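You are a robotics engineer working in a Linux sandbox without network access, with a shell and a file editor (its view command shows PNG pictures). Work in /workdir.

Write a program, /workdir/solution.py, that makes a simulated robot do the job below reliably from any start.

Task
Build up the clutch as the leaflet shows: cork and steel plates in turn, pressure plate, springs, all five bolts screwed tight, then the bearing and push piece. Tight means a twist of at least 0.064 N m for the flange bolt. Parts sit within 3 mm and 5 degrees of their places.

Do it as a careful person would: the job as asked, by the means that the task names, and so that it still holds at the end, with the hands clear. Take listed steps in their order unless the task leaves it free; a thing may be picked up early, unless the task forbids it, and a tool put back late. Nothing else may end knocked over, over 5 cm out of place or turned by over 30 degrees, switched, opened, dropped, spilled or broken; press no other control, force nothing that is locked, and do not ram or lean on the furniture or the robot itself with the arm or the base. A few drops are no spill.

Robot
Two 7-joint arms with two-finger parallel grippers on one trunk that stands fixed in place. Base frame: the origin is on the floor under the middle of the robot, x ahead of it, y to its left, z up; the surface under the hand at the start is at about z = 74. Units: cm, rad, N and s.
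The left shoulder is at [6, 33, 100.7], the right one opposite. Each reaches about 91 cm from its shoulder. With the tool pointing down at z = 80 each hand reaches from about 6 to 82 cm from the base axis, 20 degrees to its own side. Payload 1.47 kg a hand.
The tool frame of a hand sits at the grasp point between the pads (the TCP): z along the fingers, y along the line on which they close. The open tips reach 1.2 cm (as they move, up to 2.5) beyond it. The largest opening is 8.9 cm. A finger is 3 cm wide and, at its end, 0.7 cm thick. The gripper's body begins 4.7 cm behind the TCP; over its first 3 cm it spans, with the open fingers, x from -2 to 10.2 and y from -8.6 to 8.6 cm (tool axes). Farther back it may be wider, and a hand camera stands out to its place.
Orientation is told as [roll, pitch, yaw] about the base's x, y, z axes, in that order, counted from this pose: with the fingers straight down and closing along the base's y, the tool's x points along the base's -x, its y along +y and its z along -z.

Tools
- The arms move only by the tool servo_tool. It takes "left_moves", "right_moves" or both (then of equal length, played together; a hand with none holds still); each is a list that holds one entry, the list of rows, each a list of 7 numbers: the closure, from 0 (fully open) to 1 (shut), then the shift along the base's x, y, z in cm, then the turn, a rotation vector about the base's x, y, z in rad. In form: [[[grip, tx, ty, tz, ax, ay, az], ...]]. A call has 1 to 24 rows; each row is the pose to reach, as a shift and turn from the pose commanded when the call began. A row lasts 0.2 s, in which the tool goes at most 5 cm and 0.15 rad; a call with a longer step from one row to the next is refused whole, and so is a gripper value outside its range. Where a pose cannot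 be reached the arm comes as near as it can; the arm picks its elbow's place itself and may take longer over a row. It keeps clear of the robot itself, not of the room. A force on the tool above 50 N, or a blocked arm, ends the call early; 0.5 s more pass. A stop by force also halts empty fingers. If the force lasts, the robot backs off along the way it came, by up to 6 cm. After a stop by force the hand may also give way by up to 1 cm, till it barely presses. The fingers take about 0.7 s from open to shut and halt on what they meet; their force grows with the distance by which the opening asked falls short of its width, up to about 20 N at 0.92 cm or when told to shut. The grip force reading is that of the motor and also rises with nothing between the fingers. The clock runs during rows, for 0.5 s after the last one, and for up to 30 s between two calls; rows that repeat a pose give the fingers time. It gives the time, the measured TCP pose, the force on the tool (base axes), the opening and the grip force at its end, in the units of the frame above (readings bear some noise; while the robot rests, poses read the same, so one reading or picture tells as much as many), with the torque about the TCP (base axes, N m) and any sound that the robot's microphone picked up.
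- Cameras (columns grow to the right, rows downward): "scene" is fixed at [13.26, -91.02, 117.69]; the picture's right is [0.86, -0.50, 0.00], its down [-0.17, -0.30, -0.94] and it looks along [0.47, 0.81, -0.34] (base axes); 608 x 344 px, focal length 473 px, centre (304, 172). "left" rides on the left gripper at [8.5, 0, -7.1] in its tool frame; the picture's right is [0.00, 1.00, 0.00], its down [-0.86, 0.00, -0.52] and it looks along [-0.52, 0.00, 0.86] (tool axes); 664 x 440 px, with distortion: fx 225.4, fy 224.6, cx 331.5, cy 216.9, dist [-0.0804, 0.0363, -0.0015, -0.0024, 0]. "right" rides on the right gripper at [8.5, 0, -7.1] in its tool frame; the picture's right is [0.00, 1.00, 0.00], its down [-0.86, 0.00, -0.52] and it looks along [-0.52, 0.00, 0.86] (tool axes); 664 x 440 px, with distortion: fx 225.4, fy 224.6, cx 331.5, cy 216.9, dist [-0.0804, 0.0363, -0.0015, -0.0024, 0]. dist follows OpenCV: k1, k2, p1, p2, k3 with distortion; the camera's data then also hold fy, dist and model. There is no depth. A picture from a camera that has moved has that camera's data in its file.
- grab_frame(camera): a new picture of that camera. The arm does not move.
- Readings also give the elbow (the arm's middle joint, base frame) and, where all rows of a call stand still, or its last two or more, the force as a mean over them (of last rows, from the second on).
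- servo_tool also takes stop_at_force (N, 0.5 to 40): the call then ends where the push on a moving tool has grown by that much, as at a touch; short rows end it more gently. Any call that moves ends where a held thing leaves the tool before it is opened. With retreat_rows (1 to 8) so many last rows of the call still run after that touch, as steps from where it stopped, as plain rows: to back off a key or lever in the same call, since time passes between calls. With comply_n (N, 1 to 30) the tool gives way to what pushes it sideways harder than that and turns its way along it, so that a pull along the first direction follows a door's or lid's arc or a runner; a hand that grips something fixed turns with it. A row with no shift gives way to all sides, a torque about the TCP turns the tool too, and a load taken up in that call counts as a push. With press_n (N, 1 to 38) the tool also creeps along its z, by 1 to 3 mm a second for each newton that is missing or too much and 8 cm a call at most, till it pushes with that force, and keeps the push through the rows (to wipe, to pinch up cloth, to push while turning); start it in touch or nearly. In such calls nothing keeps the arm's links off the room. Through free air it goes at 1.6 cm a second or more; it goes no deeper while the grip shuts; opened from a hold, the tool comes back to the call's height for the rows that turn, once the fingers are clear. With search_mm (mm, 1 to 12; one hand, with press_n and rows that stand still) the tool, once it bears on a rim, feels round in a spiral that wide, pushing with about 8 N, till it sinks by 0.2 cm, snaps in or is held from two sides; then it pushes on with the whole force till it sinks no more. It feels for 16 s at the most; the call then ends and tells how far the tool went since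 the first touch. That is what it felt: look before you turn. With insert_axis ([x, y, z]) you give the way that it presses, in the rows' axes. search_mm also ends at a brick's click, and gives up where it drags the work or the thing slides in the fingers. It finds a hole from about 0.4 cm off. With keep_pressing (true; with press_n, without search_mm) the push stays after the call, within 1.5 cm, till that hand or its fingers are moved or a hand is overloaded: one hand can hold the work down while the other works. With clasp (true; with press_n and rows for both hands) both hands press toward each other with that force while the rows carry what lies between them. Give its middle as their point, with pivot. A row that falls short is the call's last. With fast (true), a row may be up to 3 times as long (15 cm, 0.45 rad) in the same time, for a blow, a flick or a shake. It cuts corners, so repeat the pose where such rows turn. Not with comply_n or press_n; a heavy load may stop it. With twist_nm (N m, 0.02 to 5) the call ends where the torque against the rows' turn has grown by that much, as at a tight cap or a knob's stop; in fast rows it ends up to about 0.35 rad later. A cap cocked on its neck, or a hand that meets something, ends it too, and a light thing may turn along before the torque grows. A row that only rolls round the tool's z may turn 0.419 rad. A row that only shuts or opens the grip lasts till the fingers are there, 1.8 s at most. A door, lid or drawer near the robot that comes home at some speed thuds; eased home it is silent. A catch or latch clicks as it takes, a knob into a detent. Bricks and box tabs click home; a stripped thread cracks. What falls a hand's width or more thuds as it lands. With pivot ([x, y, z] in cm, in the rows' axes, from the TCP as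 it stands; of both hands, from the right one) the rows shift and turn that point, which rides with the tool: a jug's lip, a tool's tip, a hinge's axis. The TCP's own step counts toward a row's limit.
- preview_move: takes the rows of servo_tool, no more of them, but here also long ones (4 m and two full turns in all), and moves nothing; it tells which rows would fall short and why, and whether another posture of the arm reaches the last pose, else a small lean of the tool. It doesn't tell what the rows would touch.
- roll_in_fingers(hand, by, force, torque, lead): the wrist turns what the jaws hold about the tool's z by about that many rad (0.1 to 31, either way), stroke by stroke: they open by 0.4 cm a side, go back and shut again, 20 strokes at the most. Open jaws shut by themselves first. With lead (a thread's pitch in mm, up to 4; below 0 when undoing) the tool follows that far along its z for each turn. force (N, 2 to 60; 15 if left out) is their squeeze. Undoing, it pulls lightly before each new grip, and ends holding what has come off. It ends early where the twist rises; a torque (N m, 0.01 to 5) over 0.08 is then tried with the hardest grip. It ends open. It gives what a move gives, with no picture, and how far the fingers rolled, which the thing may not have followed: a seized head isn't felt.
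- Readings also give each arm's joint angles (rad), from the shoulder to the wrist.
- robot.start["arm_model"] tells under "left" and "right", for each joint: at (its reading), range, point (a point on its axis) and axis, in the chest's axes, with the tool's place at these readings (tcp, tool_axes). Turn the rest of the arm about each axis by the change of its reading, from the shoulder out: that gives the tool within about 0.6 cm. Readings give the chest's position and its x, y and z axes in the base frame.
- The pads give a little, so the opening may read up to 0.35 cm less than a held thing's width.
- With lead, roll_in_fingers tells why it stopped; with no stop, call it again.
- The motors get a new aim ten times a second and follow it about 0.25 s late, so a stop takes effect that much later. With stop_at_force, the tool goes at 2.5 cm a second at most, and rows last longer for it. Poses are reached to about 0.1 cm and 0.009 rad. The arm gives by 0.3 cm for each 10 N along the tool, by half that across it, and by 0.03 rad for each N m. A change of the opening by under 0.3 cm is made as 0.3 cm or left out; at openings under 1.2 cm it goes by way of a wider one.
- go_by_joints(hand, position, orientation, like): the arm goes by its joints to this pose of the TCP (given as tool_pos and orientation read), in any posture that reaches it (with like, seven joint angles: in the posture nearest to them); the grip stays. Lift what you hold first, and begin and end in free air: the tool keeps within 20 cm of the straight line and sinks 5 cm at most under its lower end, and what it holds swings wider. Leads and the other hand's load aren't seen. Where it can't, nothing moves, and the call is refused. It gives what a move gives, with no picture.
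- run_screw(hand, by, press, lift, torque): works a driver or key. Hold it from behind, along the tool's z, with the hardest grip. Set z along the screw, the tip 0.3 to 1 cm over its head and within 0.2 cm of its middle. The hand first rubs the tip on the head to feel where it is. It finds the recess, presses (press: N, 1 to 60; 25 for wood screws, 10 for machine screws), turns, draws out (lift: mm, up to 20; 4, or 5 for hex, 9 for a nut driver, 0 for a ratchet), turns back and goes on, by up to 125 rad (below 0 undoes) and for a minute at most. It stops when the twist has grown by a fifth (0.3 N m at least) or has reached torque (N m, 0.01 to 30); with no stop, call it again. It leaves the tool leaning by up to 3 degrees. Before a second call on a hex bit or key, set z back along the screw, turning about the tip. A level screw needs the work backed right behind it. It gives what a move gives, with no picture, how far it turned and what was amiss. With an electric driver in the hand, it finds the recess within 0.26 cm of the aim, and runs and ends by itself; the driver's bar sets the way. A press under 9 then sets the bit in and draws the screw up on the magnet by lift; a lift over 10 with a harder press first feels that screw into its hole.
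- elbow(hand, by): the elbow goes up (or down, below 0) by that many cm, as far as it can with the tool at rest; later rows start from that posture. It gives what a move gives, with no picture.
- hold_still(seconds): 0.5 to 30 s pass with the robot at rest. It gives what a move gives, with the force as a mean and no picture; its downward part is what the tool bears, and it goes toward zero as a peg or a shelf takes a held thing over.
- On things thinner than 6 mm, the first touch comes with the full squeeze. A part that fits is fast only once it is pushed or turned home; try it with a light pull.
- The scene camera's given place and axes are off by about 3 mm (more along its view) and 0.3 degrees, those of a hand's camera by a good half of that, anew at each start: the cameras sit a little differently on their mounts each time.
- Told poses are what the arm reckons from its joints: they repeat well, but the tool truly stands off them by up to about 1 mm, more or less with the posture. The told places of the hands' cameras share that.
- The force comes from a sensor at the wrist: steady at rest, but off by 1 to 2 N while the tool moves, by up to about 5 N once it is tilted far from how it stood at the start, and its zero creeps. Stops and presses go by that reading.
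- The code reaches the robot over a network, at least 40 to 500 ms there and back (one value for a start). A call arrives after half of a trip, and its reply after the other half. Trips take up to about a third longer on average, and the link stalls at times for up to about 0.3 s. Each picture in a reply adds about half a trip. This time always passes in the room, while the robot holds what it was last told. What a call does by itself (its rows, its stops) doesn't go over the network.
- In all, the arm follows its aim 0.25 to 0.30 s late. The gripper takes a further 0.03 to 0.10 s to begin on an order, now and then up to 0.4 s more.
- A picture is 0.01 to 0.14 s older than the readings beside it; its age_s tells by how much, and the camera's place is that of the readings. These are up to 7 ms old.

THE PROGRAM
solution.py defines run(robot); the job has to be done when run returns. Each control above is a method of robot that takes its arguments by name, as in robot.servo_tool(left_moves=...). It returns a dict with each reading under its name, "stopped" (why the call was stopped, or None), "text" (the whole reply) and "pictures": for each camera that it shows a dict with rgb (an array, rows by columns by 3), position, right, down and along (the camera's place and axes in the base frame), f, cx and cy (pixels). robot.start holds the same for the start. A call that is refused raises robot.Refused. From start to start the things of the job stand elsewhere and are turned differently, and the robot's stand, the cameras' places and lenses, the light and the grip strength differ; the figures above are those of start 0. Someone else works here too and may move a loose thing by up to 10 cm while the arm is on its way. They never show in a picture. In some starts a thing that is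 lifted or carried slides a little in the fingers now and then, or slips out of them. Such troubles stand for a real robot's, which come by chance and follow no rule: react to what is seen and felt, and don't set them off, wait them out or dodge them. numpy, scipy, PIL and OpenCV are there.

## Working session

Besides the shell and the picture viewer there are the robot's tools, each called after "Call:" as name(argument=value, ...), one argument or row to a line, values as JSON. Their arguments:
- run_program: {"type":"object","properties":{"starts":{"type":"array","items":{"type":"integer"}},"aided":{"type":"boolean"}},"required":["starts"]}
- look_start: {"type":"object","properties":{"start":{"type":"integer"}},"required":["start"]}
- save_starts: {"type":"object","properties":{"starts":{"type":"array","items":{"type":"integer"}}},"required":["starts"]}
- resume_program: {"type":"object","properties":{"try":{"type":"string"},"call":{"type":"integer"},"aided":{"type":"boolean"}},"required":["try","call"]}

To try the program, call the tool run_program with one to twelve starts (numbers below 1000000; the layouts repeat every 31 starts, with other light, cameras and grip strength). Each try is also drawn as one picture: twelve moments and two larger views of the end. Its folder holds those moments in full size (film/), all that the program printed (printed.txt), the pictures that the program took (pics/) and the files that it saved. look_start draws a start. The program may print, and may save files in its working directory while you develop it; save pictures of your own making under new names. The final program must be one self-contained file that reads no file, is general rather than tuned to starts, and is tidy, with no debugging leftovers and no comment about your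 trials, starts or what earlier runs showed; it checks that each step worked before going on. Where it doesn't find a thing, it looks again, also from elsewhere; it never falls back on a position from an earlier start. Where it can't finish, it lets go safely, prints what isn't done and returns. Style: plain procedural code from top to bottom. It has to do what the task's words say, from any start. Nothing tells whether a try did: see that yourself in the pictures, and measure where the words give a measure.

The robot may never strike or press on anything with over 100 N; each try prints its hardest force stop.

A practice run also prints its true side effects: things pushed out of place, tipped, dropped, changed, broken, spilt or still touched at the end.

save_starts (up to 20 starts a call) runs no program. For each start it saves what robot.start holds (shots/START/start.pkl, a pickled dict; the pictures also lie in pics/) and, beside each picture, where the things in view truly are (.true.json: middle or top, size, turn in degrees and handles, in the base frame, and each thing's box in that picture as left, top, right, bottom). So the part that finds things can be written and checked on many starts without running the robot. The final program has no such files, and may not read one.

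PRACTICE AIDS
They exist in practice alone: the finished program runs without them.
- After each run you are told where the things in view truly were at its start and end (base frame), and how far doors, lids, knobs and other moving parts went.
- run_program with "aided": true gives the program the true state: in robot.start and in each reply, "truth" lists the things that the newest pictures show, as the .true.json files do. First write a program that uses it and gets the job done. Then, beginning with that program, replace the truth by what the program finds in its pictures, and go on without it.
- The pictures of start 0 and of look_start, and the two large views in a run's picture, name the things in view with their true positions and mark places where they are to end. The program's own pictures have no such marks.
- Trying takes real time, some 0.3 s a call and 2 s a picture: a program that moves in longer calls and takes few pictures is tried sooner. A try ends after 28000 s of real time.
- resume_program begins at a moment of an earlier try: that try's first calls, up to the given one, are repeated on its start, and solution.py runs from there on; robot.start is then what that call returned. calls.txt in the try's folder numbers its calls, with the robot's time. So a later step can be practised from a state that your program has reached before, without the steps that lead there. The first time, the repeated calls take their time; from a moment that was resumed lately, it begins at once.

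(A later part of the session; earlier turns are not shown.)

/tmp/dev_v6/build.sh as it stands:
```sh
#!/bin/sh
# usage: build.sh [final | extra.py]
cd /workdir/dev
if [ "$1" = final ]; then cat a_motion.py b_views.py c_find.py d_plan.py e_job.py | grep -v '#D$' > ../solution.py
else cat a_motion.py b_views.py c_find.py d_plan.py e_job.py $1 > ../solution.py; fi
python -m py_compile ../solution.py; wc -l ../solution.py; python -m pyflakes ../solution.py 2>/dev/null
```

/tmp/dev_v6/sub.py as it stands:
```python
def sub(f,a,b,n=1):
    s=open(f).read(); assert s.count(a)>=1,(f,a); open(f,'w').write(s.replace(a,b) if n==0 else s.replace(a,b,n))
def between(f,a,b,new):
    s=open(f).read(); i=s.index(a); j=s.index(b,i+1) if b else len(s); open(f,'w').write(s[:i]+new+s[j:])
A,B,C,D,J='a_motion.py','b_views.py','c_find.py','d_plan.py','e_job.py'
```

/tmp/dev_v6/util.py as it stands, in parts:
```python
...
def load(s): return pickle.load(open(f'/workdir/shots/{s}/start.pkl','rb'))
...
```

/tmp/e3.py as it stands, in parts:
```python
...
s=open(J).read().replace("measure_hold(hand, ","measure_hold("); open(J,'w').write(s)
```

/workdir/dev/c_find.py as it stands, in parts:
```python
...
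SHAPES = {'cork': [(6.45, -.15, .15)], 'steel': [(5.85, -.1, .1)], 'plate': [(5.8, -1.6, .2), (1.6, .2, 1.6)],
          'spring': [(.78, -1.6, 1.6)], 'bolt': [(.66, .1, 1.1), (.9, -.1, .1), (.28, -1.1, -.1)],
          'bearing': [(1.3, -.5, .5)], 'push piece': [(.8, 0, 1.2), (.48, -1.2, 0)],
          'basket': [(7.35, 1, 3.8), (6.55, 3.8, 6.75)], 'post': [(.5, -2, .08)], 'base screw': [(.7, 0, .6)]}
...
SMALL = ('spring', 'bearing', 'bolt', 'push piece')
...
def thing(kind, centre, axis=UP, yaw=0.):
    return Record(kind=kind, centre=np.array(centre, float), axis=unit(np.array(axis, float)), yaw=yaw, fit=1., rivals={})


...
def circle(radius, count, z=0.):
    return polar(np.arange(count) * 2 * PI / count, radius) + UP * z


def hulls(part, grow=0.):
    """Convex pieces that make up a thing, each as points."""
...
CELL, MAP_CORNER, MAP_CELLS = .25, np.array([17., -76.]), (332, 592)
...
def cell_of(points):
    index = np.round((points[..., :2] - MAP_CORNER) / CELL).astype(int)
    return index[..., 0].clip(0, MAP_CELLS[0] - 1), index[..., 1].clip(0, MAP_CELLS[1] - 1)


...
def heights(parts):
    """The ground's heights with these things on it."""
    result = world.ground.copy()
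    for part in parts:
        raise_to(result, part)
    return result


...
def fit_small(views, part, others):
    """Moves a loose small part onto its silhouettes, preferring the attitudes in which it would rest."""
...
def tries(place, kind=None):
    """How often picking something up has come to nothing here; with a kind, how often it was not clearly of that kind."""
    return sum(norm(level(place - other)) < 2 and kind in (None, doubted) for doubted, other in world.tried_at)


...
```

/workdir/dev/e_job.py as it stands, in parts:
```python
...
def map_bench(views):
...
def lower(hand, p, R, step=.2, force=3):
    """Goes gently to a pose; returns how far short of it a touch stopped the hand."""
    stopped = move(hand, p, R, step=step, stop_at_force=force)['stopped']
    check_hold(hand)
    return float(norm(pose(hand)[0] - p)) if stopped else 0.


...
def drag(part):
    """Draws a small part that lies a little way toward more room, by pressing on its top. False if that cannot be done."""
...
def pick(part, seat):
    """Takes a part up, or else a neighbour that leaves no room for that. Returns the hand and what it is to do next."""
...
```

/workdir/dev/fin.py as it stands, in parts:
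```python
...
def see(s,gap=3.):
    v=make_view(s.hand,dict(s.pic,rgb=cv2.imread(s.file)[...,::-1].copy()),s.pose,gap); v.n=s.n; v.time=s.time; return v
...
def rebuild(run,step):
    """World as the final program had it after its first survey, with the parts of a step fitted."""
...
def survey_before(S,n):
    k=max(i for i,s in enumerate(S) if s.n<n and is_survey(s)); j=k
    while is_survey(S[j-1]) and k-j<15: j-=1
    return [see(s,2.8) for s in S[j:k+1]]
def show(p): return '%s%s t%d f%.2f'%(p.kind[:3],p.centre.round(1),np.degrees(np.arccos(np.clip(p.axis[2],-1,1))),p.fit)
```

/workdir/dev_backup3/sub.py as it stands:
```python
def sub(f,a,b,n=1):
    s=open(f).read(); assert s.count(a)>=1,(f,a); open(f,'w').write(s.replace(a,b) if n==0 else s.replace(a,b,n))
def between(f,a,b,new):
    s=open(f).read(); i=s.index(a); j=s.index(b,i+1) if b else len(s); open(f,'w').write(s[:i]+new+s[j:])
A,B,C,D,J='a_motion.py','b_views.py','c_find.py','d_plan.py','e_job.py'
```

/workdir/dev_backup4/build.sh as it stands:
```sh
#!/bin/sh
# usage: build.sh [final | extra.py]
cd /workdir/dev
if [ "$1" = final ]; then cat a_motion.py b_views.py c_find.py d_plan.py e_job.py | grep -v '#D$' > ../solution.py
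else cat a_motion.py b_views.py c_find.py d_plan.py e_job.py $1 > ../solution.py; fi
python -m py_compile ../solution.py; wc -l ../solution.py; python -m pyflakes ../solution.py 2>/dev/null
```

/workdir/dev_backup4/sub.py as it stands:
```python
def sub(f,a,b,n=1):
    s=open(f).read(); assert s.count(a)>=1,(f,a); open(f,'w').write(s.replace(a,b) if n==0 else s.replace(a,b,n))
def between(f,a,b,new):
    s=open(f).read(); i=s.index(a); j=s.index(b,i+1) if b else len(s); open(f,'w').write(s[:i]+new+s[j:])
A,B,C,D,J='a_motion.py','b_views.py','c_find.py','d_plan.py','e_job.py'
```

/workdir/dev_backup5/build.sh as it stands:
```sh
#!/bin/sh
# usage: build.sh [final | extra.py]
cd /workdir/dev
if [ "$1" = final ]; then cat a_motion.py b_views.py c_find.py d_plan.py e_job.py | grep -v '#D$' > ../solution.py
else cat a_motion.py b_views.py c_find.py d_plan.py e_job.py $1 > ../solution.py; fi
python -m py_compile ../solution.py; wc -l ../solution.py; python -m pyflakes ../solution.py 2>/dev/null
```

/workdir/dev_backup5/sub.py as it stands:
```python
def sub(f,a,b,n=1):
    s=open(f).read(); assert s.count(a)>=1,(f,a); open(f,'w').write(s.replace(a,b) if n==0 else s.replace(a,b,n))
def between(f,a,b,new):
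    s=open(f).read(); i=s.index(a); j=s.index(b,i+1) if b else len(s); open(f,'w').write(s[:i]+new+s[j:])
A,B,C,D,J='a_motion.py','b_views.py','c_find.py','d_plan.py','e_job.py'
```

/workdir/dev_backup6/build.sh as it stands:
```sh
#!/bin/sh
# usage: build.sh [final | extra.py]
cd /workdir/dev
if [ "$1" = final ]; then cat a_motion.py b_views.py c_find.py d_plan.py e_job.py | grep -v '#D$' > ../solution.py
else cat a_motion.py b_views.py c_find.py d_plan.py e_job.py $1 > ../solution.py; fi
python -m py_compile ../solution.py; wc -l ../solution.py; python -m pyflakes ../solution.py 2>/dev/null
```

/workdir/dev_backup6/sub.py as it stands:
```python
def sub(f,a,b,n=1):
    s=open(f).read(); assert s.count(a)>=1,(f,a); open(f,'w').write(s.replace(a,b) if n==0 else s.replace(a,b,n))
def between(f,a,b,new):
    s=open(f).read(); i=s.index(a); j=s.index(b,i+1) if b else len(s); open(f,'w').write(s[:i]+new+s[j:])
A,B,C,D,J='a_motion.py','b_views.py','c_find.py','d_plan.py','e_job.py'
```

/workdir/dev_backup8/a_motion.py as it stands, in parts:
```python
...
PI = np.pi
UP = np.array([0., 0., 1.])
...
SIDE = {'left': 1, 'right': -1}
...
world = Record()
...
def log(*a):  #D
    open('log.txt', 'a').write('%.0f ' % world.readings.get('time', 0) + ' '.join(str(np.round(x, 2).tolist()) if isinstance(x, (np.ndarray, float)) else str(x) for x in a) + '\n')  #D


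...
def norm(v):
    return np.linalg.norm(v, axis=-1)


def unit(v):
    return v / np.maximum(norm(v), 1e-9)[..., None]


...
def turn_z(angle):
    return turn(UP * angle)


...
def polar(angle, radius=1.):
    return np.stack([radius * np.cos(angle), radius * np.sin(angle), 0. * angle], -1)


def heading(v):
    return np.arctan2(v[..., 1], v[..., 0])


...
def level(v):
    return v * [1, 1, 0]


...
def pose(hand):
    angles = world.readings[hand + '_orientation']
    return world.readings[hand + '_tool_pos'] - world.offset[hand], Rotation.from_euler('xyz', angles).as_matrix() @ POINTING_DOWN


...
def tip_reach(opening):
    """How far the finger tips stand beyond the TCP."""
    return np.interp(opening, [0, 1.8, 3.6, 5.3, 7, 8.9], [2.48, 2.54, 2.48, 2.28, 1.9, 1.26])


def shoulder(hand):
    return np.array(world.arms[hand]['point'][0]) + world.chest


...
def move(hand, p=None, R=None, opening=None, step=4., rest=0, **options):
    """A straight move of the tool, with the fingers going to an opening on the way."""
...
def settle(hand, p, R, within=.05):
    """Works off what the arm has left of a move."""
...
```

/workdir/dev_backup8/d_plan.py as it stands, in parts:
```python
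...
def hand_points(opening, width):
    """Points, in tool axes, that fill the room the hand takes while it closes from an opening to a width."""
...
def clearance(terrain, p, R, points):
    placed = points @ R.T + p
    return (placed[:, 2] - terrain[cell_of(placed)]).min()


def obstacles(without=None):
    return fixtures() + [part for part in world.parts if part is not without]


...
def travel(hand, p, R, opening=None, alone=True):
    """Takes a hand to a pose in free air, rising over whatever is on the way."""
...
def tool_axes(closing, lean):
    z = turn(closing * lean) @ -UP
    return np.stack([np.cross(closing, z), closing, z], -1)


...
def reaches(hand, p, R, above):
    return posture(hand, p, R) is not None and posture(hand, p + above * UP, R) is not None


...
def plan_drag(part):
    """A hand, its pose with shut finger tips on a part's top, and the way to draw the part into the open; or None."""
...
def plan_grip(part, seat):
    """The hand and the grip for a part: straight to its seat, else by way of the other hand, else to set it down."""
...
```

```bash
cd /workdir/dev; export OMP_NUM_THREADS=1; python - <<'E'
import glob,re
for f in sorted(glob.glob('/workdir/runs/02[1-6]_*/log.txt')):
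    L=open(f).read().split('\n'); kind=None
    for i,l in enumerate(L):
        m=re.search(r' (?:hover|seen) (spring|bolt|bearing|push piece) .*tilt (\d+)',l)
        if m: kind=m.groups()
        m=re.search(r'grip \w+ rough lean (\S+) cost (\S+) open \S+ rise (\S+)',l)
        if m and float(m[3])>.3:
            nxt=' '.join(L[i+1:i+5]); print(f[14:26],kind,m.groups(),'FAIL' if 'SETBACK' in nxt else 'ok')
        if ' drag ' in l: print(f[14:26],kind,l[:90])
E
python - <<'E'
from sub import *
between(D,"def plan_drag(part):","def plan_grip(part, seat):",'''def plan_drag(part, behind):
    """A hand, its pose with shut finger tips on a part's top or behind it, and the way into the open; or None."""
    terrain, body = heights(obstacles(part)), np.vstack(hulls(part))
    room = cv2.distanceTransform(np.uint8(terrain < body[:, 2].min() + .45), cv2.DIST_L2, 5) * CELL
    spine = part.centre + np.array([[-1], [0], [1]]) * part.axis * SHAPES[part.kind][0][2] * .7
    top = level(body[body[:, 2] > body[:, 2].max() - .15].mean(0)) + UP * body[:, 2].max()
    ways = []
    for way in np.vstack([circle(length, 16) for length in ((4.5, 7) if behind else (2, 3.5))]):
        space = np.minimum([room[cell_of(spine + share * way)].min() for share in np.linspace(0, 1, 9)], 3)
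        if space.min() > min(space[0], .8) - .2:
            cost = .1 * norm(level(part.centre + way) - [45, 0, 0]) - space.mean() - behind * space[-1]
            ways.append((cost + .2 * np.sin(tries(part.centre) * heading(way)), way))
    for _, way in sorted(ways, key=lambda way: way[0])[:6]:
        for lean, k, offset in product((0, -.3, .3, -.62, .62, -.95, .95, -1.1, 1.1), (0, 6, 1, 7, 5, 11, 2, 8, 4, 10, 3, 9), (0, -1, 1)):
            R = tool_axes(polar(heading(way) + PI / 2 + k * PI / 6), lean)
            p = top - R @ [1.3 * offset, 0, tip_reach(0)]
            if behind:
                back = ((part.centre - body) @ unit(way)).max() + abs(unit(way) @ R) @ [1.5, .7, 0] + .3
                p = level(part.centre) + UP * (body[:, 2].min() + .45) - back * unit(way) - R @ [0, 0, tip_reach(0)]
            if (lean and offset * R[2, 0] >= 0) or (behind and (lean or offset)):
                continue
            if all(clearance(terrain, p + share * way, R, hand_points(0, 0)) > -.1 for share in np.linspace(0, 1, 5)):
                for hand in sorted(SIDE, key=lambda hand: norm(shoulder(hand) - p)):
                    if reaches(hand, p, R, 6) and reaches(hand, p + way, R, 6):
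                        return hand, p, R, way


''')
between(J,"def drag(part):","def pick(part, seat):",'''def drag(part):
    """Brings a small part that lies toward more room: pressing on its top at first, then pushing it. False if neither can be done."""
    if part.kind not in SMALL or (part.kind != 'bearing' and abs(part.axis[2]) > .9):
        return False
    push = plan_drag(part, True) if tries(part.centre) > 2 else None
    plan = push or plan_drag(part, False)
    if plan:
        hand, p, R, way = plan
        log(' drag', 'push' if push else 'top', hand, p, 'lean %.2f' % np.arccos(-R[2, 2]), way)  #D
        travel(hand, p + 2.5 * UP, R, 0)
        settle(hand, p + UP * (2 if push else 1), R, .1)
        if not push:
            lower(hand, p - .4 * UP, R, .15, 2.5)
            move(hand, pose(hand)[0] + way, R, step=.25, press_n=2, insert_axis=[0, 0, -1])
        elif lower(hand, p, R) < .5:
            lower(hand, pose(hand)[0] + way, R, .4, 6)
        log('  dragged', pose(hand)[0] - p)  #D
        part.centre = part.centre + level(pose(hand)[0] - p) * (1 if push else .6)
        move(hand, pose(hand)[0] + 3.5 * UP, step=1.)
    return bool(plan)


''')
E
cat > t67.py <<'E'
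from fin import *
S=rebuild('027_start100',17); st=pickle.load(open('/workdir/shots/100/start.pkl','rb')); world.arms=st['arm_model']; world.chest=np.array(st['chest position'])
map_bench(survey_before(S,941)); N={s.n:s for s in S}
for a,b in ((987,990),(1058,1061),(1389,1392)):
    p=fit_small([see(N[a]),see(N[b])],thing('bolt',[66.4,5,74.8]),obstacles())
    for dy in (0,-4,-9):
        q=thing('bolt',p.centre+[0,dy,0],p.axis); t=time.time(); r=plan_drag(q,True); print(show(q),q.axis,r and (r[0],r[1],r[2][:,0],r[3]),round(time.time()-t,1))
E
python t67.py
```

```text
021_start10/ ('bolt', '108') ('0.00', '2.3', '0.39') ok
021_start21/ ('bolt', '179') ('0.20', '3.0', '0.59') ok
021_start24/ ('bolt', '108') ('0.00', '3.1', '0.36') FAIL
021_start24/ ('bolt', '107') ('0.30', '4.0', '0.55') ok
021_start4/l ('bolt', '108') ('0.00', '2.1', '0.32') ok
021_start7/l ('bolt', '108') ('0.00', '2.8', '0.39') ok
021_start7/l ('bolt', '108') ('0.20', '2.7', '0.48') ok
022_start14/ ('spring', '90') 669  drag left [76.61, 2.96, 78.32] lean 0.30 [1.41, 1.41, 0.0]
022_start14/ ('bolt', '109') ('0.10', '2.4', '0.39') ok
022_start15/ ('bolt', '108') ('0.00', '1.9', '0.43') ok
022_start18/ ('bolt', '107') ('0.40', '2.9', '0.38') ok
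022_start19/ ('bearing', '49') ('0.30', '4.1', '0.41') FAIL
022_start19/ ('bolt', '107') ('0.00', '1.8', '0.38') ok
022_start20/ ('bolt', '85') ('0.00', '2.5', '0.49') ok
022_start20/ ('bolt', '107') ('0.10', '2.3', '0.34') ok
022_start25/ ('spring', '90') ('0.00', '2.6', '0.33') ok
022_start26/ ('bolt', '108') ('0.00', '2.8', '0.40') ok
022_start28/ ('spring', '90') ('0.00', '4.0', '0.53') FAIL
022_start28/ ('spring', '90') ('0.00', '1.6', '0.32') ok
022_start28/ ('spring', '90') ('0.00', '3.4', '0.45') FAIL
022_start28/ ('spring', '90') 1028  drag right [56.16, -4.55, 77.93] lean 0.00 [-3.23, 1.34, 0.0]
022_start28/ ('bolt', '108') ('0.00', '2.7', '0.36') ok
022_start28/ ('bolt', '107') 2201  drag right [71.56, -23.46, 78.43] lean 0.00 [-2.47, -2.47, 0.0]
022_start28/ ('bolt', '52') ('0.50', '4.0', '0.40') FAIL
022_start28/ ('bolt', '107') 2301  drag right [71.42, -25.69, 78.33] lean 0.00 [-3.23, -1.34, 0.0]
022_start28/ ('bolt', '55') 2330  drag right [70.26, -26.42, 78.44] lean 0.00 [-3.23, -1.34, 0.0]
023_start32/ ('bolt', '108') ('0.00', '2.7', '0.38') ok
023_start33/ ('bolt', '108') 1589  drag right [66.19, -19.56, 78.29] lean 0.00 [-0.0, -2.0, 0.0]
023_start33/ ('bolt', '108') ('0.10', '3.2', '0.31') ok
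023_start39/ ('bolt', '109') ('0.00', '3.3', '0.39') ok
023_start43/ ('bearing', '116') ('0.10', '2.2', '0.53') ok
023_start43/ ('push piece', '90') 2537  drag right [42.09, -0.21, 78.23] lean 0.00 [1.85, -0.77, 0.0]
023_start45/ ('spring', '90') 636  drag left [76.76, 2.29, 78.32] lean 0.30 [1.41, 1.41, 0.0]
023_start45/ ('bolt', '108') ('0.10', '2.5', '0.41') ok
023_start61/ ('bolt', '107') ('0.00', '2.7', '0.37') ok
024_start66/ ('bolt', '108') ('0.00', '2.3', '0.41') ok
024_start74/ ('bearing', '116') ('0.20', '3.5', '0.59') ok
025_start69/ ('spring', '90') 612  drag right [52.85, -0.33, 85.21] lean 0.30 [-3.23, -1.34, 0.0]
025_start69/ ('bolt', '51') ('0.20', '3.0', '0.36') FAIL
025_start69/ ('bolt', '108') ('0.00', '2.7', '0.36') ok
026_start78/ ('bolt', '108') ('0.00', '2.3', '0.46') ok
026_start80/ ('bolt', '107') ('0.30', '3.0', '0.54') ok
026_start85/ ('bolt', '108') ('0.10', '2.3', '0.33') ok
026_start85/ ('push piece', '90') 4143  drag right [54.75, -10.52, 84.97] lean 0.00 [-2.47, 2.47, 0.0]
026_start86/ ('bolt', '107') ('0.30', '4.0', '0.55') ok
026_start86/ ('bolt', '108') 2075  drag left [66.3, 0.54, 78.19] lean 0.00 [-0.0, -2.0, 0.0]
026_start86/ ('bolt', '0') 2741  drag right [56.6, -5.07, 85.85] lean 0.00 [-3.5, 0.0, 0.0]
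calibrate right [-0.04  0.05  0.29] [-0.06  0.5  -0.  ] [56.49  0.02 74.  ] 0.03 0.42 4
calibrate left [ 0.1   0.08 -0.07] [0.05 0.05 0.08] [56.48  0.05 74.  ] 0.05 0.25 4
bol[66.3  4.6 75. ] t107 f1.00 [-0.82 -0.49 -0.31] None 0.0
bol[66.3  0.6 75. ] t107 f1.00 [-0.82 -0.49 -0.31] None 0.0
bol[66.3 -4.4 75. ] t107 f1.00 [-0.82 -0.49 -0.31] None 0.1
bol[66.1  5.2 75. ] t77 f1.00 [-0.68 -0.7   0.21] ('left', array([66.13,  2.14, 77.  ]), array([-0., -1., -0.]), array([0., 7., 0.])) 0.0
bol[66.1  1.2 75. ] t77 f1.00 [-0.68 -0.7   0.21] ('left', array([66.13,  3.95, 77.  ]), array([0., 1., 0.]), array([-0. , -4.5,  0. ])) 0.0
bol[66.1 -3.8 75. ] t77 f1.00 [-0.68 -0.7   0.21] ('right', array([66.13, -6.86, 77.  ]), array([-0., -1., -0.]), array([0. , 4.5, 0. ])) 0.0
bol[66.4  5.5 74.9] t51 f1.00 [-0.35 -0.7   0.63] None 0.1
bol[66.4  1.5 74.9] t51 f1.00 [-0.35 -0.7   0.63] None 0.0
bol[66.4 -3.5 74.9] t51 f1.00 [-0.35 -0.7   0.63] None 0.1
```

```bash
cd /workdir/dev; export OMP_NUM_THREADS=1; python - <<'E'
from sub import *
between(D,"            p = top - R @ [1.3 * offset, 0, tip_reach(0)]\n","            if all(clearance(terrain, p + share * way",'''            if lean and (behind or offset * R[2, 0] >= 0):
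                continue
            p = top - R @ [1.3 * offset, 0, tip_reach(0)]
            if behind:
                back = ((part.centre - body) @ unit(way)).max() + abs(unit(way) @ R) @ [1.5, .7, 0] + .3
                p = level(part.centre) + UP * (body[:, 2].min() + .45 + tip_reach(0)) + turn_z(heading(way)) @ [-back, .4 * offset, 0]
''')
E
cat >> t67.py <<'E'
print(np.round(heights(obstacles())[cell_of(np.c_[np.arange(64.5,68.1,.25),np.full(15,3.)])],1))
E
python t67.py; python mkres2.py 027_start100 17 941 17 | tail -1
```

```text
calibrate right [-0.04  0.05  0.29] [-0.06  0.5  -0.  ] [56.49  0.02 74.  ] 0.03 0.42 4
calibrate left [ 0.1   0.08 -0.07] [0.05 0.05 0.08] [56.48  0.05 74.  ] 0.05 0.25 4
bol[66.3  4.6 75. ] t107 f1.00 [-0.82 -0.49 -0.31] ('left', array([65.87,  7.2 , 76.94]), array([0., 1., 0.]), array([-0., -7.,  0.])) 0.0
bol[66.3  0.6 75. ] t107 f1.00 [-0.82 -0.49 -0.31] None 0.0
bol[66.3 -4.4 75. ] t107 f1.00 [-0.82 -0.49 -0.31] ('right', array([65.87, -1.8 , 76.94]), array([0., 1., 0.]), array([-0., -7.,  0.])) 0.0
bol[66.1  5.2 75. ] t77 f1.00 [-0.68 -0.7   0.21] ('left', array([66.13,  2.14, 77.  ]), array([-0., -1., -0.]), array([0., 7., 0.])) 0.0
bol[66.1  1.2 75. ] t77 f1.00 [-0.68 -0.7   0.21] ('left', array([66.13,  3.95, 77.  ]), array([0., 1., 0.]), array([-0. , -4.5,  0. ])) 0.0
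bol[66.1 -3.8 75. ] t77 f1.00 [-0.68 -0.7   0.21] ('right', array([66.13, -6.86, 77.  ]), array([-0., -1., -0.]), array([0. , 4.5, 0. ])) 0.0
bol[66.4  5.5 74.9] t51 f1.00 [-0.35 -0.7   0.63] ('left', array([65.96,  2.46, 76.92]), array([-0., -1., -0.]), array([0., 7., 0.])) 0.0
bol[66.4  1.5 74.9] t51 f1.00 [-0.35 -0.7   0.63] ('left', array([65.96,  4.27, 76.92]), array([0., 1., 0.]), array([-0. , -4.5,  0. ])) 0.0
bol[66.4 -3.5 74.9] t51 f1.00 [-0.35 -0.7   0.63] ('right', array([65.96, -6.54, 76.92]), array([-0., -1., -0.]), array([0. , 4.5, 0. ])) 0.0
[74.8 74.8 74.8 74.  74.  74.  74.  74.  74.  74.  74.  75.4 75.4 75.4 75.4]
call [875]
```

```bash
cd /workdir/dev; export OMP_NUM_THREADS=1; python - <<'E'
from sub import *
sub(D,"[-back, .4 * offset, 0]","[-back, .25 * offset, 0]")
sub(D,"((4.5, 7) if behind else (2, 3.5))","((4.5, 7.5, 11.5) if behind else (2, 3.5))")
sub(D,"""        if space.min() > min(space[0], .8) - .2:
            cost = .1 * norm(level(part.centre + way) - [45, 0, 0]) - space.mean() - behind * space[-1]
""","""        if space.min() > min(space[0], .8) - .2 and (not behind or space[-1] > min(space[0] + .4, 2.5)):
            cost = .1 * norm(level(part.centre + way) - [45, 0, 0]) - space.mean() + behind * (.2 * norm(way) - space[-1])
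""")
sub(D,"for share in np.linspace(0, 1, 9)], 3)","for share in np.linspace(0, 1, 13 if behind else 5)], 3)")
sub(D,"> -.1 for share in np.linspace(0, 1, 5)):","> -.1 for share in np.linspace(0, 1, 7 if behind else 3)):")
E
python t67.py; python mkres2.py 027_start100 17 941 17 | tail -1
```

```text
calibrate right [-0.04  0.05  0.29] [-0.06  0.5  -0.  ] [56.49  0.02 74.  ] 0.03 0.42 4
calibrate left [ 0.1   0.08 -0.07] [0.05 0.05 0.08] [56.48  0.05 74.  ] 0.05 0.25 4
bol[66.3  4.6 75. ] t107 f1.00 [-0.82 -0.49 -0.31] None 0.0
bol[66.3  0.6 75. ] t107 f1.00 [-0.82 -0.49 -0.31] None 0.0
bol[66.3 -4.4 75. ] t107 f1.00 [-0.82 -0.49 -0.31] ('right', array([66.02, -1.8 , 76.94]), array([0., 1., 0.]), array([ -0. , -11.5,   0. ])) 0.1
bol[66.1  5.2 75. ] t77 f1.00 [-0.68 -0.7   0.21] ('left', array([66.13,  2.14, 77.  ]), array([-0., -1., -0.]), array([0. , 4.5, 0. ])) 0.0
bol[66.1  1.2 75. ] t77 f1.00 [-0.68 -0.7   0.21] None 0.0
bol[66.1 -3.8 75. ] t77 f1.00 [-0.68 -0.7   0.21] ('right', array([66.13, -1.05, 77.  ]), array([0., 1., 0.]), array([ -0. , -11.5,   0. ])) 0.0
bol[66.4  5.5 74.9] t51 f1.00 [-0.35 -0.7   0.63] ('left', array([66.11,  2.46, 76.92]), array([-0., -1., -0.]), array([0. , 4.5, 0. ])) 0.0
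bol[66.4  1.5 74.9] t51 f1.00 [-0.35 -0.7   0.63] None 0.0
bol[66.4 -3.5 74.9] t51 f1.00 [-0.35 -0.7   0.63] ('right', array([66.11, -0.73, 76.92]), array([0., 1., 0.]), array([ -0. , -11.5,   0. ])) 0.0
[74.8 74.8 74.8 74.  74.  74.  74.  74.  74.  74.  74.  75.4 75.4 75.4 75.4]
call [875]
```

```bash
cd /workdir/dev; export OMP_NUM_THREADS=1; cat > t68.py <<'E'
exec(open('t67.py').read().split('for a,b in')[0])
T=heights(obstacles()); P=hand_points(0,0)
for s in (1,-1):
  R=tool_axes(polar(PI/2+s*PI/2),0)
  for x in (65.9,66.05,66.2,66.3):
    row=[]
    for y in np.arange(-9,12,1.5):
        Q=P@R.T+[x,y,76.95]; c=Q[:,2]-T[cell_of(Q)]; row.append('%.1f%s'%(c.min(),'' if c.min()>-.1 else str(P[c.argmin()].round(1).tolist()).replace(' ','')))
    print(s,x,' '.join(row))
print(['%.2f'%(64.5+.25*np.argmax(T[cell_of(np.c_[np.arange(64.5,69,.25),np.full(18,y)])]>75.2)) for y in np.arange(-10,14,1.5)])
E
python t68.py
```

```text
calibrate right [-0.04  0.05  0.29] [-0.06  0.5  -0.  ] [56.49  0.02 74.  ] 0.03 0.42 4
calibrate left [ 0.1   0.08 -0.07] [0.05 0.05 0.08] [56.48  0.05 74.  ] 0.05 0.25 4
1 65.9 0.4 0.4 0.4 0.4 0.3 0.3 0.3 0.3 0.3 0.4 0.4 0.4 0.4 0.4
1 66.05 0.4 0.4 0.4 0.4 0.3 0.3 0.3 0.3 0.3 0.4 0.4 0.4 0.4 0.4
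1 66.2 -0.9[-1.5,-0.7,2.5] -0.9[-1.5,-0.7,2.5] -0.9[-1.5,-0.7,2.5] -0.9[-1.2,-0.7,2.5] -0.9[0.3,-0.7,2.5] 0.3 0.3 0.3 0.3 -0.9[-1.5,-0.7,2.5] -0.9[-1.5,-0.7,2.5] -0.9[-1.5,-0.7,2.5] -0.9[-0.3,-0.7,2.5] -0.9[1.2,-0.7,2.5]
1 66.3 -0.9[-1.5,-0.7,2.5] -0.9[-1.5,-0.7,2.5] -0.9[-1.5,-0.7,2.5] -0.9[-1.2,-0.7,2.5] -0.9[0.3,-0.7,2.5] 0.3 0.3 0.3 0.4 -0.9[-1.5,-0.7,2.5] -0.9[-1.5,-0.7,2.5] -0.9[-1.5,-0.7,2.5] -0.9[-0.3,-0.7,2.5] -0.9[1.2,-0.7,2.5]
-1 65.9 0.4 0.4 0.4 0.4 0.3 0.3 0.3 0.3 0.3 0.4 0.4 0.4 0.4 0.4
-1 66.05 0.4 0.4 0.4 0.4 0.3 0.3 0.3 0.3 0.3 0.4 0.4 0.4 0.4 0.4
-1 66.2 -0.9[0.0,0.7,2.5] -0.9[-1.5,0.7,2.5] -0.9[-1.5,0.7,2.5] -0.9[-1.5,0.7,2.5] -0.9[-1.5,0.7,2.5] 0.3 0.3 0.3 0.3 -0.9[1.2,0.7,2.5] -0.9[-0.3,0.7,2.5] -0.9[-1.5,0.7,2.5] -0.9[-1.5,0.7,2.5] -0.9[-1.5,0.7,2.5]
-1 66.3 -0.9[0.0,0.7,2.5] -0.9[-1.5,0.7,2.5] -0.9[-1.5,0.7,2.5] -0.9[-1.5,0.7,2.5] -0.9[-1.5,0.7,2.5] 0.3 0.3 0.3 0.4 -0.9[1.2,0.7,2.5] -0.9[-0.3,0.7,2.5] -0.9[-1.5,0.7,2.5] -0.9[-1.5,0.7,2.5] -0.9[-1.5,0.7,2.5]
['67.50', '67.00', '67.00', '67.00', '67.00', '67.25', '67.50', '67.25', '67.25', '67.25', '67.25', '67.00', '67.00', '67.25', '68.50', '68.00']
```

```bash
cd /workdir/dev; export OMP_NUM_THREADS=1; python - <<'E'
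from sub import *
sub(D,"[-back, .25 * offset, 0]","[-back, .35 * offset, 0]")
sub(D,"part.axis * SHAPES[part.kind][0][2] * .7","part.axis * SHAPES[part.kind][0][2] * (0 if behind else .7)")
E
python t67.py; python mkres2.py 027_start100 17 941 17 | tail -1
```

```text
calibrate right [-0.04  0.05  0.29] [-0.06  0.5  -0.  ] [56.49  0.02 74.  ] 0.03 0.42 4
calibrate left [ 0.1   0.08 -0.07] [0.05 0.05 0.08] [56.48  0.05 74.  ] 0.05 0.25 4
bol[66.3  4.6 75. ] t107 f1.00 [-0.82 -0.49 -0.31] ('left', array([65.92,  1.65, 76.94]), array([-0., -1., -0.]), array([0. , 7.5, 0. ])) 0.0
bol[66.3  0.6 75. ] t107 f1.00 [-0.82 -0.49 -0.31] ('left', array([65.92, -2.35, 76.94]), array([-0., -1., -0.]), array([ 0. , 11.5,  0. ])) 0.0
bol[66.3 -4.4 75. ] t107 f1.00 [-0.82 -0.49 -0.31] ('right', array([65.92, -1.8 , 76.94]), array([0., 1., 0.]), array([ -0. , -11.5,   0. ])) 0.0
bol[66.1  5.2 75. ] t77 f1.00 [-0.68 -0.7   0.21] ('left', array([66.13,  2.14, 77.  ]), array([-0., -1., -0.]), array([0. , 7.5, 0. ])) 0.0
bol[66.1  1.2 75. ] t77 f1.00 [-0.68 -0.7   0.21] ('left', array([66.13, -1.86, 77.  ]), array([-0., -1., -0.]), array([ 0. , 11.5,  0. ])) 0.0
bol[66.1 -3.8 75. ] t77 f1.00 [-0.68 -0.7   0.21] ('right', array([66.13, -1.05, 77.  ]), array([0., 1., 0.]), array([ -0. , -11.5,   0. ])) 0.0
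bol[66.4  5.5 74.9] t51 f1.00 [-0.35 -0.7   0.63] ('left', array([66.01,  2.46, 76.92]), array([-0., -1., -0.]), array([0. , 7.5, 0. ])) 0.0
bol[66.4  1.5 74.9] t51 f1.00 [-0.35 -0.7   0.63] ('left', array([66.01, -1.54, 76.92]), array([-0., -1., -0.]), array([ 0. , 11.5,  0. ])) 0.0
bol[66.4 -3.5 74.9] t51 f1.00 [-0.35 -0.7   0.63] ('right', array([66.01, -0.73, 76.92]), array([0., 1., 0.]), array([ -0. , -11.5,   0. ])) 0.0
[74.8 74.8 74.8 74.  74.  74.  74.  74.  74.  74.  74.  75.4 75.4 75.4 75.4]
call [875]
```

```bash
cd /workdir/dev; export OMP_NUM_THREADS=1; cat > x_push.py <<'E'

def set_down(hand): raise SystemExit
def pass_over(hand): raise SystemExit
def seat_part(hand,seat): raise SystemExit
_survey0=survey
def survey(views=None):
    if world.readings['time']>2450: raise SystemExit
    if not world.tried_at: world.tried_at=[(None,np.array([66.2,4.6,75.]))]*2
    return _survey0(views)
E
python mkres2.py 027_start100 17 941 17 x_push.py | tail -1
```

```text
call [875]
```

Call:
resume_program(
  try="027_start100",
  call=875,
  aided=true,
)

```text
start 100: the program ran to its end; ended at 2459 s after 228 calls; force stops 0; side effects: none; picture: runs/030_start100/film.png
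truly, at the start (base frame, cm): cork friction plate middle [48.9, 21.6, 75.5], turned -92.0 degrees; steel clutch plate middle [47.4, -20.4, 75.5], turned -79.0 degrees; cork friction plate middle [49.5, 37.6, 75.5], turned -66.0 degrees; steel clutch plate middle [47.3, -36.4, 75.5], turned -57.0 degrees; cork friction plate middle [71.5, 19.0, 75.5], turned -38.0 degrees; steel clutch plate middle [66.0, -36.2, 75.5], turned -31.0 degrees; cork friction plate middle [71.5, 35.0, 75.5], turned -12.0 degrees; pressure plate middle [71.5, -19.0, 75.6], turned -73.0 degrees; clutch spring middle [79.2, 24.8, 75.6], turned 110.0 degrees; clutch spring middle [65.3, 27.8, 74.7], turned -96.0 degrees; clutch spring middle [50.7, 12.9, 74.7], turned 177.0 degrees; clutch spring middle [42.6, -26.8, 75.6], turned 162.0 degrees; clutch spring middle [47.4, -21.9, 75.2], turned 89.0 degrees; release bearing middle [77.0, -6.2, 75.9], turned 114.0 degrees; push piece middle [59.2, -9.3, 75.2], turned -172.0 degrees; flange bolt middle [69.0, 8.0, 75.5], turned -90.0 degrees
truly, at the end (base frame, cm): cork friction plate middle [56.5, 0.0, 78.6], turned -135.0 degrees; cork friction plate middle [56.5, 0.0, 79.5], turned -90.0 degrees; cork friction plate middle [56.5, 0.0, 78.1], turned -45.0 degrees; cork friction plate middle [56.5, 0.0, 79.1], turned 45.0 degrees; pressure plate middle [56.5, 0.0, 80.7], turned -18.0 degrees; clutch spring middle [54.2, 1.7, 80.9], turned 67.0 degrees; clutch spring middle [57.4, 2.7, 80.9], turned -168.0 degrees; release bearing middle [77.0, -6.2, 75.9], turned 114.0 degrees; push piece middle [59.2, -9.3, 75.2], turned -172.0 degrees; flange bolt middle [57.4, 2.7, 82.7], turned 112.0 degrees; flange bolt middle [66.1, 4.6, 74.9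], turned -17.0 degrees; flange bolt middle [59.3, 0.0, 82.7], turned 114.0 degrees; flange bolt middle [54.2, -1.7, 82.7], turned 11.0 degrees; flange bolt middle [54.2, 1.7, 82.7], turned -110.0 degrees; parts board middle [73.0, 0.0, 75.0], turned -90.0 degrees; ribbed board middle [71.5, 27.0, 74.7], turned -90.0 degrees
Setback: the grip on the bolt failed
Setback: there is no room to grip the bolt
Setback: the grip on the bolt failed
```

```bash
cd /workdir/dev; cut -c1-200 ../runs/030_start100/log.txt | grep -v "last view\|contorted"
```

```text
2061 == STEP 17 bolt
2116 SURVEY pic 16 bea[77, -6] bol[66, 5] pus[59, -9] MISSING []
2116 TRY bolt [66.25, 4.58, 74.96] 2
2138  seen bolt [66.26, 4.56, 74.93] tilt 107 yaw 0 fit 0.78 pic 18 TRUTH [0.04, -0.06, -0.03] yaw -49 tilt 107
2138  drag push left [65.91, 1.64, 76.89] lean 0.00 [0.0, 7.5, 0.0]
2149    stopped: stopped in row 11 (left hand): the force on the tool changed by as much as was asked; the commanded 
2149   dragged [0.07, -0.02, 0.57]
2162  seen bolt [66.2, 4.56, 74.96] tilt 108 yaw 0 fit 0.75 pic 20 TRUTH [0.1, -0.06, -0.06] yaw -49 tilt 107
2173  hover bolt [66.21, 4.57, 74.99] tilt 107 yaw 0 fit 0.76 pic 21 TRUTH [0.09, -0.07, -0.09] yaw -49 tilt 107
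2173  grip left rough lean 0.20 cost 4.2 open 3.2 rise 0.54 [65.83, 4.43, 77.69]
2181  shut short 0.0 gap 0.0 of 1.9 [0.14, -0.1, 0.47] [0.7, 0.4, 5.6]
2184 SETBACK the grip on the bolt failed
2242 SURVEY pic 37 bea[77, -6] bol[66, 5] pus[59, -9] MISSING []
2242 TRY bolt [66.28, 4.59, 74.92] 4
2269  seen bolt [66.27, 4.55, 74.91] tilt 108 yaw 0 fit 0.81 pic 39 TRUTH [0.03, -0.05, -0.01] yaw -37 tilt 107
2269  drag push left [65.92, 1.54, 76.88] lean 0.00 [0.0, 7.5, 0.0]
2280    stopped: stopped in row 9 (left hand): the force on the tool changed by as much as was asked; the commanded p
2280   dragged [-0.02, 0.01, 0.61]
2293  seen bolt [66.26, 4.59, 74.9] tilt 108 yaw 0 fit 0.79 pic 41 TRUTH [0.04, -0.09, -0.0] yaw -37 tilt 107
2293  drag push left [65.91, 1.58, 76.87] lean 0.00 [0.0, 7.5, 0.0]
2304    stopped: stopped in row 10 (left hand): the force on the tool changed by as much as was asked; the commanded 
2304   dragged [0.04, -0.04, 0.59]
2315  seen bolt [66.19, 4.56, 75.01] tilt 107 yaw 0 fit 0.76 pic 43 TRUTH [0.11, -0.06, -0.11] yaw -37 tilt 107
2321  hover bolt [66.19, 4.56, 74.99] tilt 108 yaw 0 fit 0.76 pic 44 TRUTH [0.11, -0.06, -0.09] yaw -37 tilt 107
2321  drag push left [65.84, 1.55, 76.95] lean 0.00 [0.0, 7.5, 0.0]
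2332    stopped: stopped in row 10 (left hand): the force on the tool changed by as much as was asked; the commanded 
2332   dragged [0.04, 0.03, 0.54]
2344  seen bolt [66.25, 4.57, 74.91] tilt 108 yaw 0 fit 0.81 pic 46 TRUTH [0.05, -0.07, -0.01] yaw -37 tilt 107
2348  hover bolt [66.24, 4.57, 74.92] tilt 108 yaw 0 fit 0.79 pic 47 TRUTH [0.06, -0.07, -0.02] yaw -37 tilt 107
2348  drag push left [65.89, 1.56, 76.88] lean 0.00 [0.0, 7.5, 0.0]
2360    stopped: stopped in row 11 (left hand): the force on the tool changed by as much as was asked; the commanded 
2360   dragged [0.03, 0.01, 0.57]
2362 SETBACK there is no room to grip the bolt
2418 SURVEY pic 63 bea[77, -6] bol[66, 5] pus[59, -9] MISSING []
2418 TRY bolt [66.26, 4.58, 74.95] 8
2446  seen bolt [66.25, 4.57, 74.93] tilt 108 yaw 0 fit 0.80 pic 65 TRUTH [0.05, -0.07, -0.03] yaw -37 tilt 107
2450  hover bolt [66.24, 4.57, 74.95] tilt 108 yaw 0 fit 0.79 pic 66 TRUTH [0.06, -0.07, -0.05] yaw -37 tilt 107
2450  grip left rough lean 0.20 cost 4.4 open 3.5 rise 0.58 [65.85, 4.44, 77.68]
2455  shut short 0.0 gap 0.0 of 2.2 [0.17, -0.08, 0.44] [0.6, 0.4, 6.6]
2459 SETBACK the grip on the bolt failed
```

```bash
cd /workdir/dev; export OMP_NUM_THREADS=1; python - <<'E'
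from sub import *
sub(D,"""                p = level(part.centre) + UP * (body[:, 2].min() + .45 + tip_reach(0)) + turn_z(heading(way)) @ [-back, .35 * offset, 0]
""","""                p = part.centre + turn_z(heading(way)) @ [-back, .35 * offset, tip_reach(0)]
""")
sub(J,"if tries(part.centre) > 2 else None","if tries(part.centre) % 6 > 2 else None")
sub(J,"""        elif lower(hand, p, R) < .5:
            lower(hand, pose(hand)[0] + way, R, .4, 6)
""","""        elif lower(hand, p - .2 * UP, R) < .6:
            move(hand, pose(hand)[0] + .12 * UP)
            lower(hand, pose(hand)[0] + way, R, .4, 6)
""")
sub(J,"pressing on its top at first, then pushing it. False if neither can be done.","by pressing on its top or by pushing it. False if neither can be done.")
sub('x_push.py','>2450','>2300')
E
python t67.py | cut -c1-150; python mkres2.py 027_start100 17 941 17 x_push.py | tail -1
```

```text
calibrate right [-0.04  0.05  0.29] [-0.06  0.5  -0.  ] [56.49  0.02 74.  ] 0.03 0.42 4
calibrate left [ 0.1   0.08 -0.07] [0.05 0.05 0.08] [56.48  0.05 74.  ] 0.05 0.25 4
bol[66.3  4.6 75. ] t107 f1.00 [-0.82 -0.49 -0.31] ('left', array([65.92,  1.65, 77.46]), array([-0., -1., -0.]), array([0. , 7.5, 0. ])) 0.0
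bol[66.3  0.6 75. ] t107 f1.00 [-0.82 -0.49 -0.31] ('left', array([65.92, -2.35, 77.46]), array([-0., -1., -0.]), array([ 0. , 11.5,  0. ])) 0.0
bol[66.3 -4.4 75. ] t107 f1.00 [-0.82 -0.49 -0.31] ('right', array([65.92, -1.8 , 77.46]), array([0., 1., 0.]), array([ -0. , -11.5,   0. ])) 0.0
bol[66.1  5.2 75. ] t77 f1.00 [-0.68 -0.7   0.21] ('left', array([66.13,  2.14, 77.45]), array([-0., -1., -0.]), array([0. , 7.5, 0. ])) 0.0
bol[66.1  1.2 75. ] t77 f1.00 [-0.68 -0.7   0.21] ('left', array([66.13, -1.86, 77.45]), array([-0., -1., -0.]), array([ 0. , 11.5,  0. ])) 0.0
bol[66.1 -3.8 75. ] t77 f1.00 [-0.68 -0.7   0.21] ('right', array([66.13, -1.05, 77.45]), array([0., 1., 0.]), array([ -0. , -11.5,   0. ])) 0.0
bol[66.4  5.5 74.9] t51 f1.00 [-0.35 -0.7   0.63] ('left', array([66.01,  2.46, 77.37]), array([-0., -1., -0.]), array([0. , 7.5, 0. ])) 0.0
bol[66.4  1.5 74.9] t51 f1.00 [-0.35 -0.7   0.63] ('left', array([66.01, -1.54, 77.37]), array([-0., -1., -0.]), array([ 0. , 11.5,  0. ])) 0.0
bol[66.4 -3.5 74.9] t51 f1.00 [-0.35 -0.7   0.63] ('right', array([66.01, -0.73, 77.37]), array([0., 1., 0.]), array([ -0. , -11.5,   0. ])) 0.0
[74.8 74.8 74.8 74.  74.  74.  74.  74.  74.  74.  74.  75.4 75.4 75.4 75.4]
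call [875]
```

Call:
resume_program(
  try="027_start100",
  call=875,
  aided=true,
)

```text
start 100: the program ran to its end; ended at 2408 s after 189 calls; force stops 0; side effects: clutch bolt is still touched; picture: runs/031_start100/film.png
truly, at the start (base frame, cm): cork friction plate middle [48.9, 21.6, 75.5], turned -92.0 degrees; steel clutch plate middle [47.4, -20.4, 75.5], turned -79.0 degrees; cork friction plate middle [49.5, 37.6, 75.5], turned -66.0 degrees; steel clutch plate middle [47.3, -36.4, 75.5], turned -57.0 degrees; cork friction plate middle [71.5, 19.0, 75.5], turned -38.0 degrees; steel clutch plate middle [66.0, -36.2, 75.5], turned -31.0 degrees; cork friction plate middle [71.5, 35.0, 75.5], turned -12.0 degrees; pressure plate middle [71.5, -19.0, 75.6], turned -73.0 degrees; clutch spring middle [79.2, 24.8, 75.6], turned 110.0 degrees; clutch spring middle [65.3, 27.8, 74.7], turned -96.0 degrees; clutch spring middle [50.7, 12.9, 74.7], turned 177.0 degrees; clutch spring middle [42.6, -26.8, 75.6], turned 162.0 degrees; clutch spring middle [47.4, -21.9, 75.2], turned 89.0 degrees; release bearing middle [77.0, -6.2, 75.9], turned 114.0 degrees; push piece middle [59.2, -9.3, 75.2], turned -172.0 degrees; flange bolt middle [69.0, 8.0, 75.5], turned -90.0 degrees
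truly, at the end (base frame, cm): cork friction plate middle [56.5, 0.0, 78.6], turned -135.0 degrees; cork friction plate middle [56.5, 0.0, 79.5], turned -90.0 degrees; cork friction plate middle [56.5, 0.0, 78.1], turned -45.0 degrees; cork friction plate middle [56.5, 0.0, 79.1], turned 45.0 degrees; pressure plate middle [56.5, 0.0, 80.7], turned -18.0 degrees; clutch spring middle [57.4, -2.7, 80.9], turned 37.0 degrees; release bearing middle [77.0, -6.2, 75.9], turned 114.0 degrees; push piece middle [59.2, -9.3, 75.2], turned -172.0 degrees; flange bolt middle [57.4, 2.7, 82.7], turned 112.0 degrees; flange bolt middle [66.2, 7.2, 78.4], turned -92.0 degrees; flange bolt middle [59.3, 0.0, 82.7], turned 114.0 degrees; flange bolt middle [54.2, -1.7, 82.7], turned 11.0 degrees; flange bolt middle [54.2, 1.7, 82.7], turned -110.0 degrees; parts board middle [73.0, 0.0, 75.0], turned -90.0 degrees; ribbed board middle [71.5, 27.0, 74.7], turned -90.0 degrees; clutch leaflet middle [90.5, 0.0, 87.3], turned -90.0 degrees
Setback: the grip on the bolt failed
Setback: the grip on the bolt failed
```

```bash
cd /workdir/dev; cut -c1-200 $(ls -d ../runs/03*_start100 | tail -1)/log.txt | grep -v "last view\|contorted"
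```

```text
2061 == STEP 17 bolt
2115 SURVEY pic 16 bea[77, -6] bol[66, 5] pus[59, -9] MISSING []
2115 TRY bolt [66.25, 4.58, 74.94] 2
2138  seen bolt [66.27, 4.57, 74.91] tilt 107 yaw 0 fit 0.79 pic 18 TRUTH [0.03, -0.07, -0.01] yaw -49 tilt 107
2138  drag push left [65.92, 1.65, 77.39] lean 0.00 [0.0, 7.5, 0.0]
2149    stopped: stopped in row 12 (left hand): the force on the tool changed by as much as was asked; the commanded 
2153    stopped: stopped in row 12 (left hand): the force on the tool changed by as much as was asked; the commanded 
2153   dragged [0.0, 3.54, 0.61]
2163  seen bolt [66.12, 6.73, 74.97] tilt 107 yaw 0 fit 0.76 pic 20 TRUTH [0.08, -0.03, -0.07] yaw -64 tilt 102
2168  hover bolt [66.12, 6.72, 74.94] tilt 107 yaw 0 fit 0.75 pic 21 TRUTH [0.08, -0.02, -0.04] yaw -64 tilt 102
2168  grip left rough lean 0.20 cost 4.3 open 3.5 rise 0.53 [65.73, 6.61, 77.62]
2174  shut short 0.0 gap 0.2 of 2.2 [0.21, -0.08, 0.39] [0.5, 0.6, 4.7]
2177 SETBACK the grip on the bolt failed
2237 SURVEY pic 37 bea[77, -6] bol[66, 7] pus[59, -9] MISSING []
2237 TRY bolt [65.99, 6.54, 74.96] 4
2264  seen bolt [65.93, 6.54, 74.94] tilt 109 yaw 0 fit 0.81 pic 39 TRUTH [0.07, -0.04, -0.04] yaw -104 tilt 108
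2272  hover bolt [65.93, 6.53, 74.94] tilt 109 yaw 0 fit 0.81 pic 40 TRUTH [0.07, -0.03, -0.04] yaw -104 tilt 108
2272  grip left rough lean 0.20 cost 4.0 open 3.7 rise 0.59 [65.55, 6.43, 77.66]
2278  shut short 0.0 gap 0.16 of 2.4 [0.13, -0.16, 0.46] [1.0, 0.2, 6.1]
2282 SETBACK the grip on the bolt failed
2340 SURVEY pic 56 bea[77, -6] bol[66, 6] pus[59, -9] MISSING []
2340 TRY bolt [66.12, 6.09, 74.95] 4
2370  seen bolt [66.08, 6.08, 74.95] tilt 108 yaw 0 fit 0.81 pic 58 TRUTH [0.02, 0.02, -0.05] yaw -91 tilt 108
2370  drag push left [66.08, 3.03, 77.43] lean 0.00 [0.0, 4.5, 0.0]
2381    stopped: stopped in row 11 (left hand): the force on the tool changed by as much as was asked; the commanded 
2384    stopped: stopped in row 8 (left hand): the force on the tool changed by as much as was asked; the commanded p
2384   dragged [0.04, 2.25, 0.39]
2395  seen bolt [66.2, 7.25, 75.02] tilt 108 yaw 0 fit 0.76 pic 60 TRUTH [-0.0, -0.05, -0.12] yaw -92 tilt 108
2399  hover bolt [66.19, 7.25, 75.04] tilt 108 yaw 0 fit 0.72 pic 61 TRUTH [0.01, -0.05, -0.14] yaw -92 tilt 108
2399  grip left rough lean 0.20 cost 2.8 open 3.7 rise 0.06 [65.81, 7.21, 77.24]
2406  shut short 0.0 gap 2.33 of 2.4 [0.01, -0.01, 0.04] [-0.4, 0.5, 0.8]
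```

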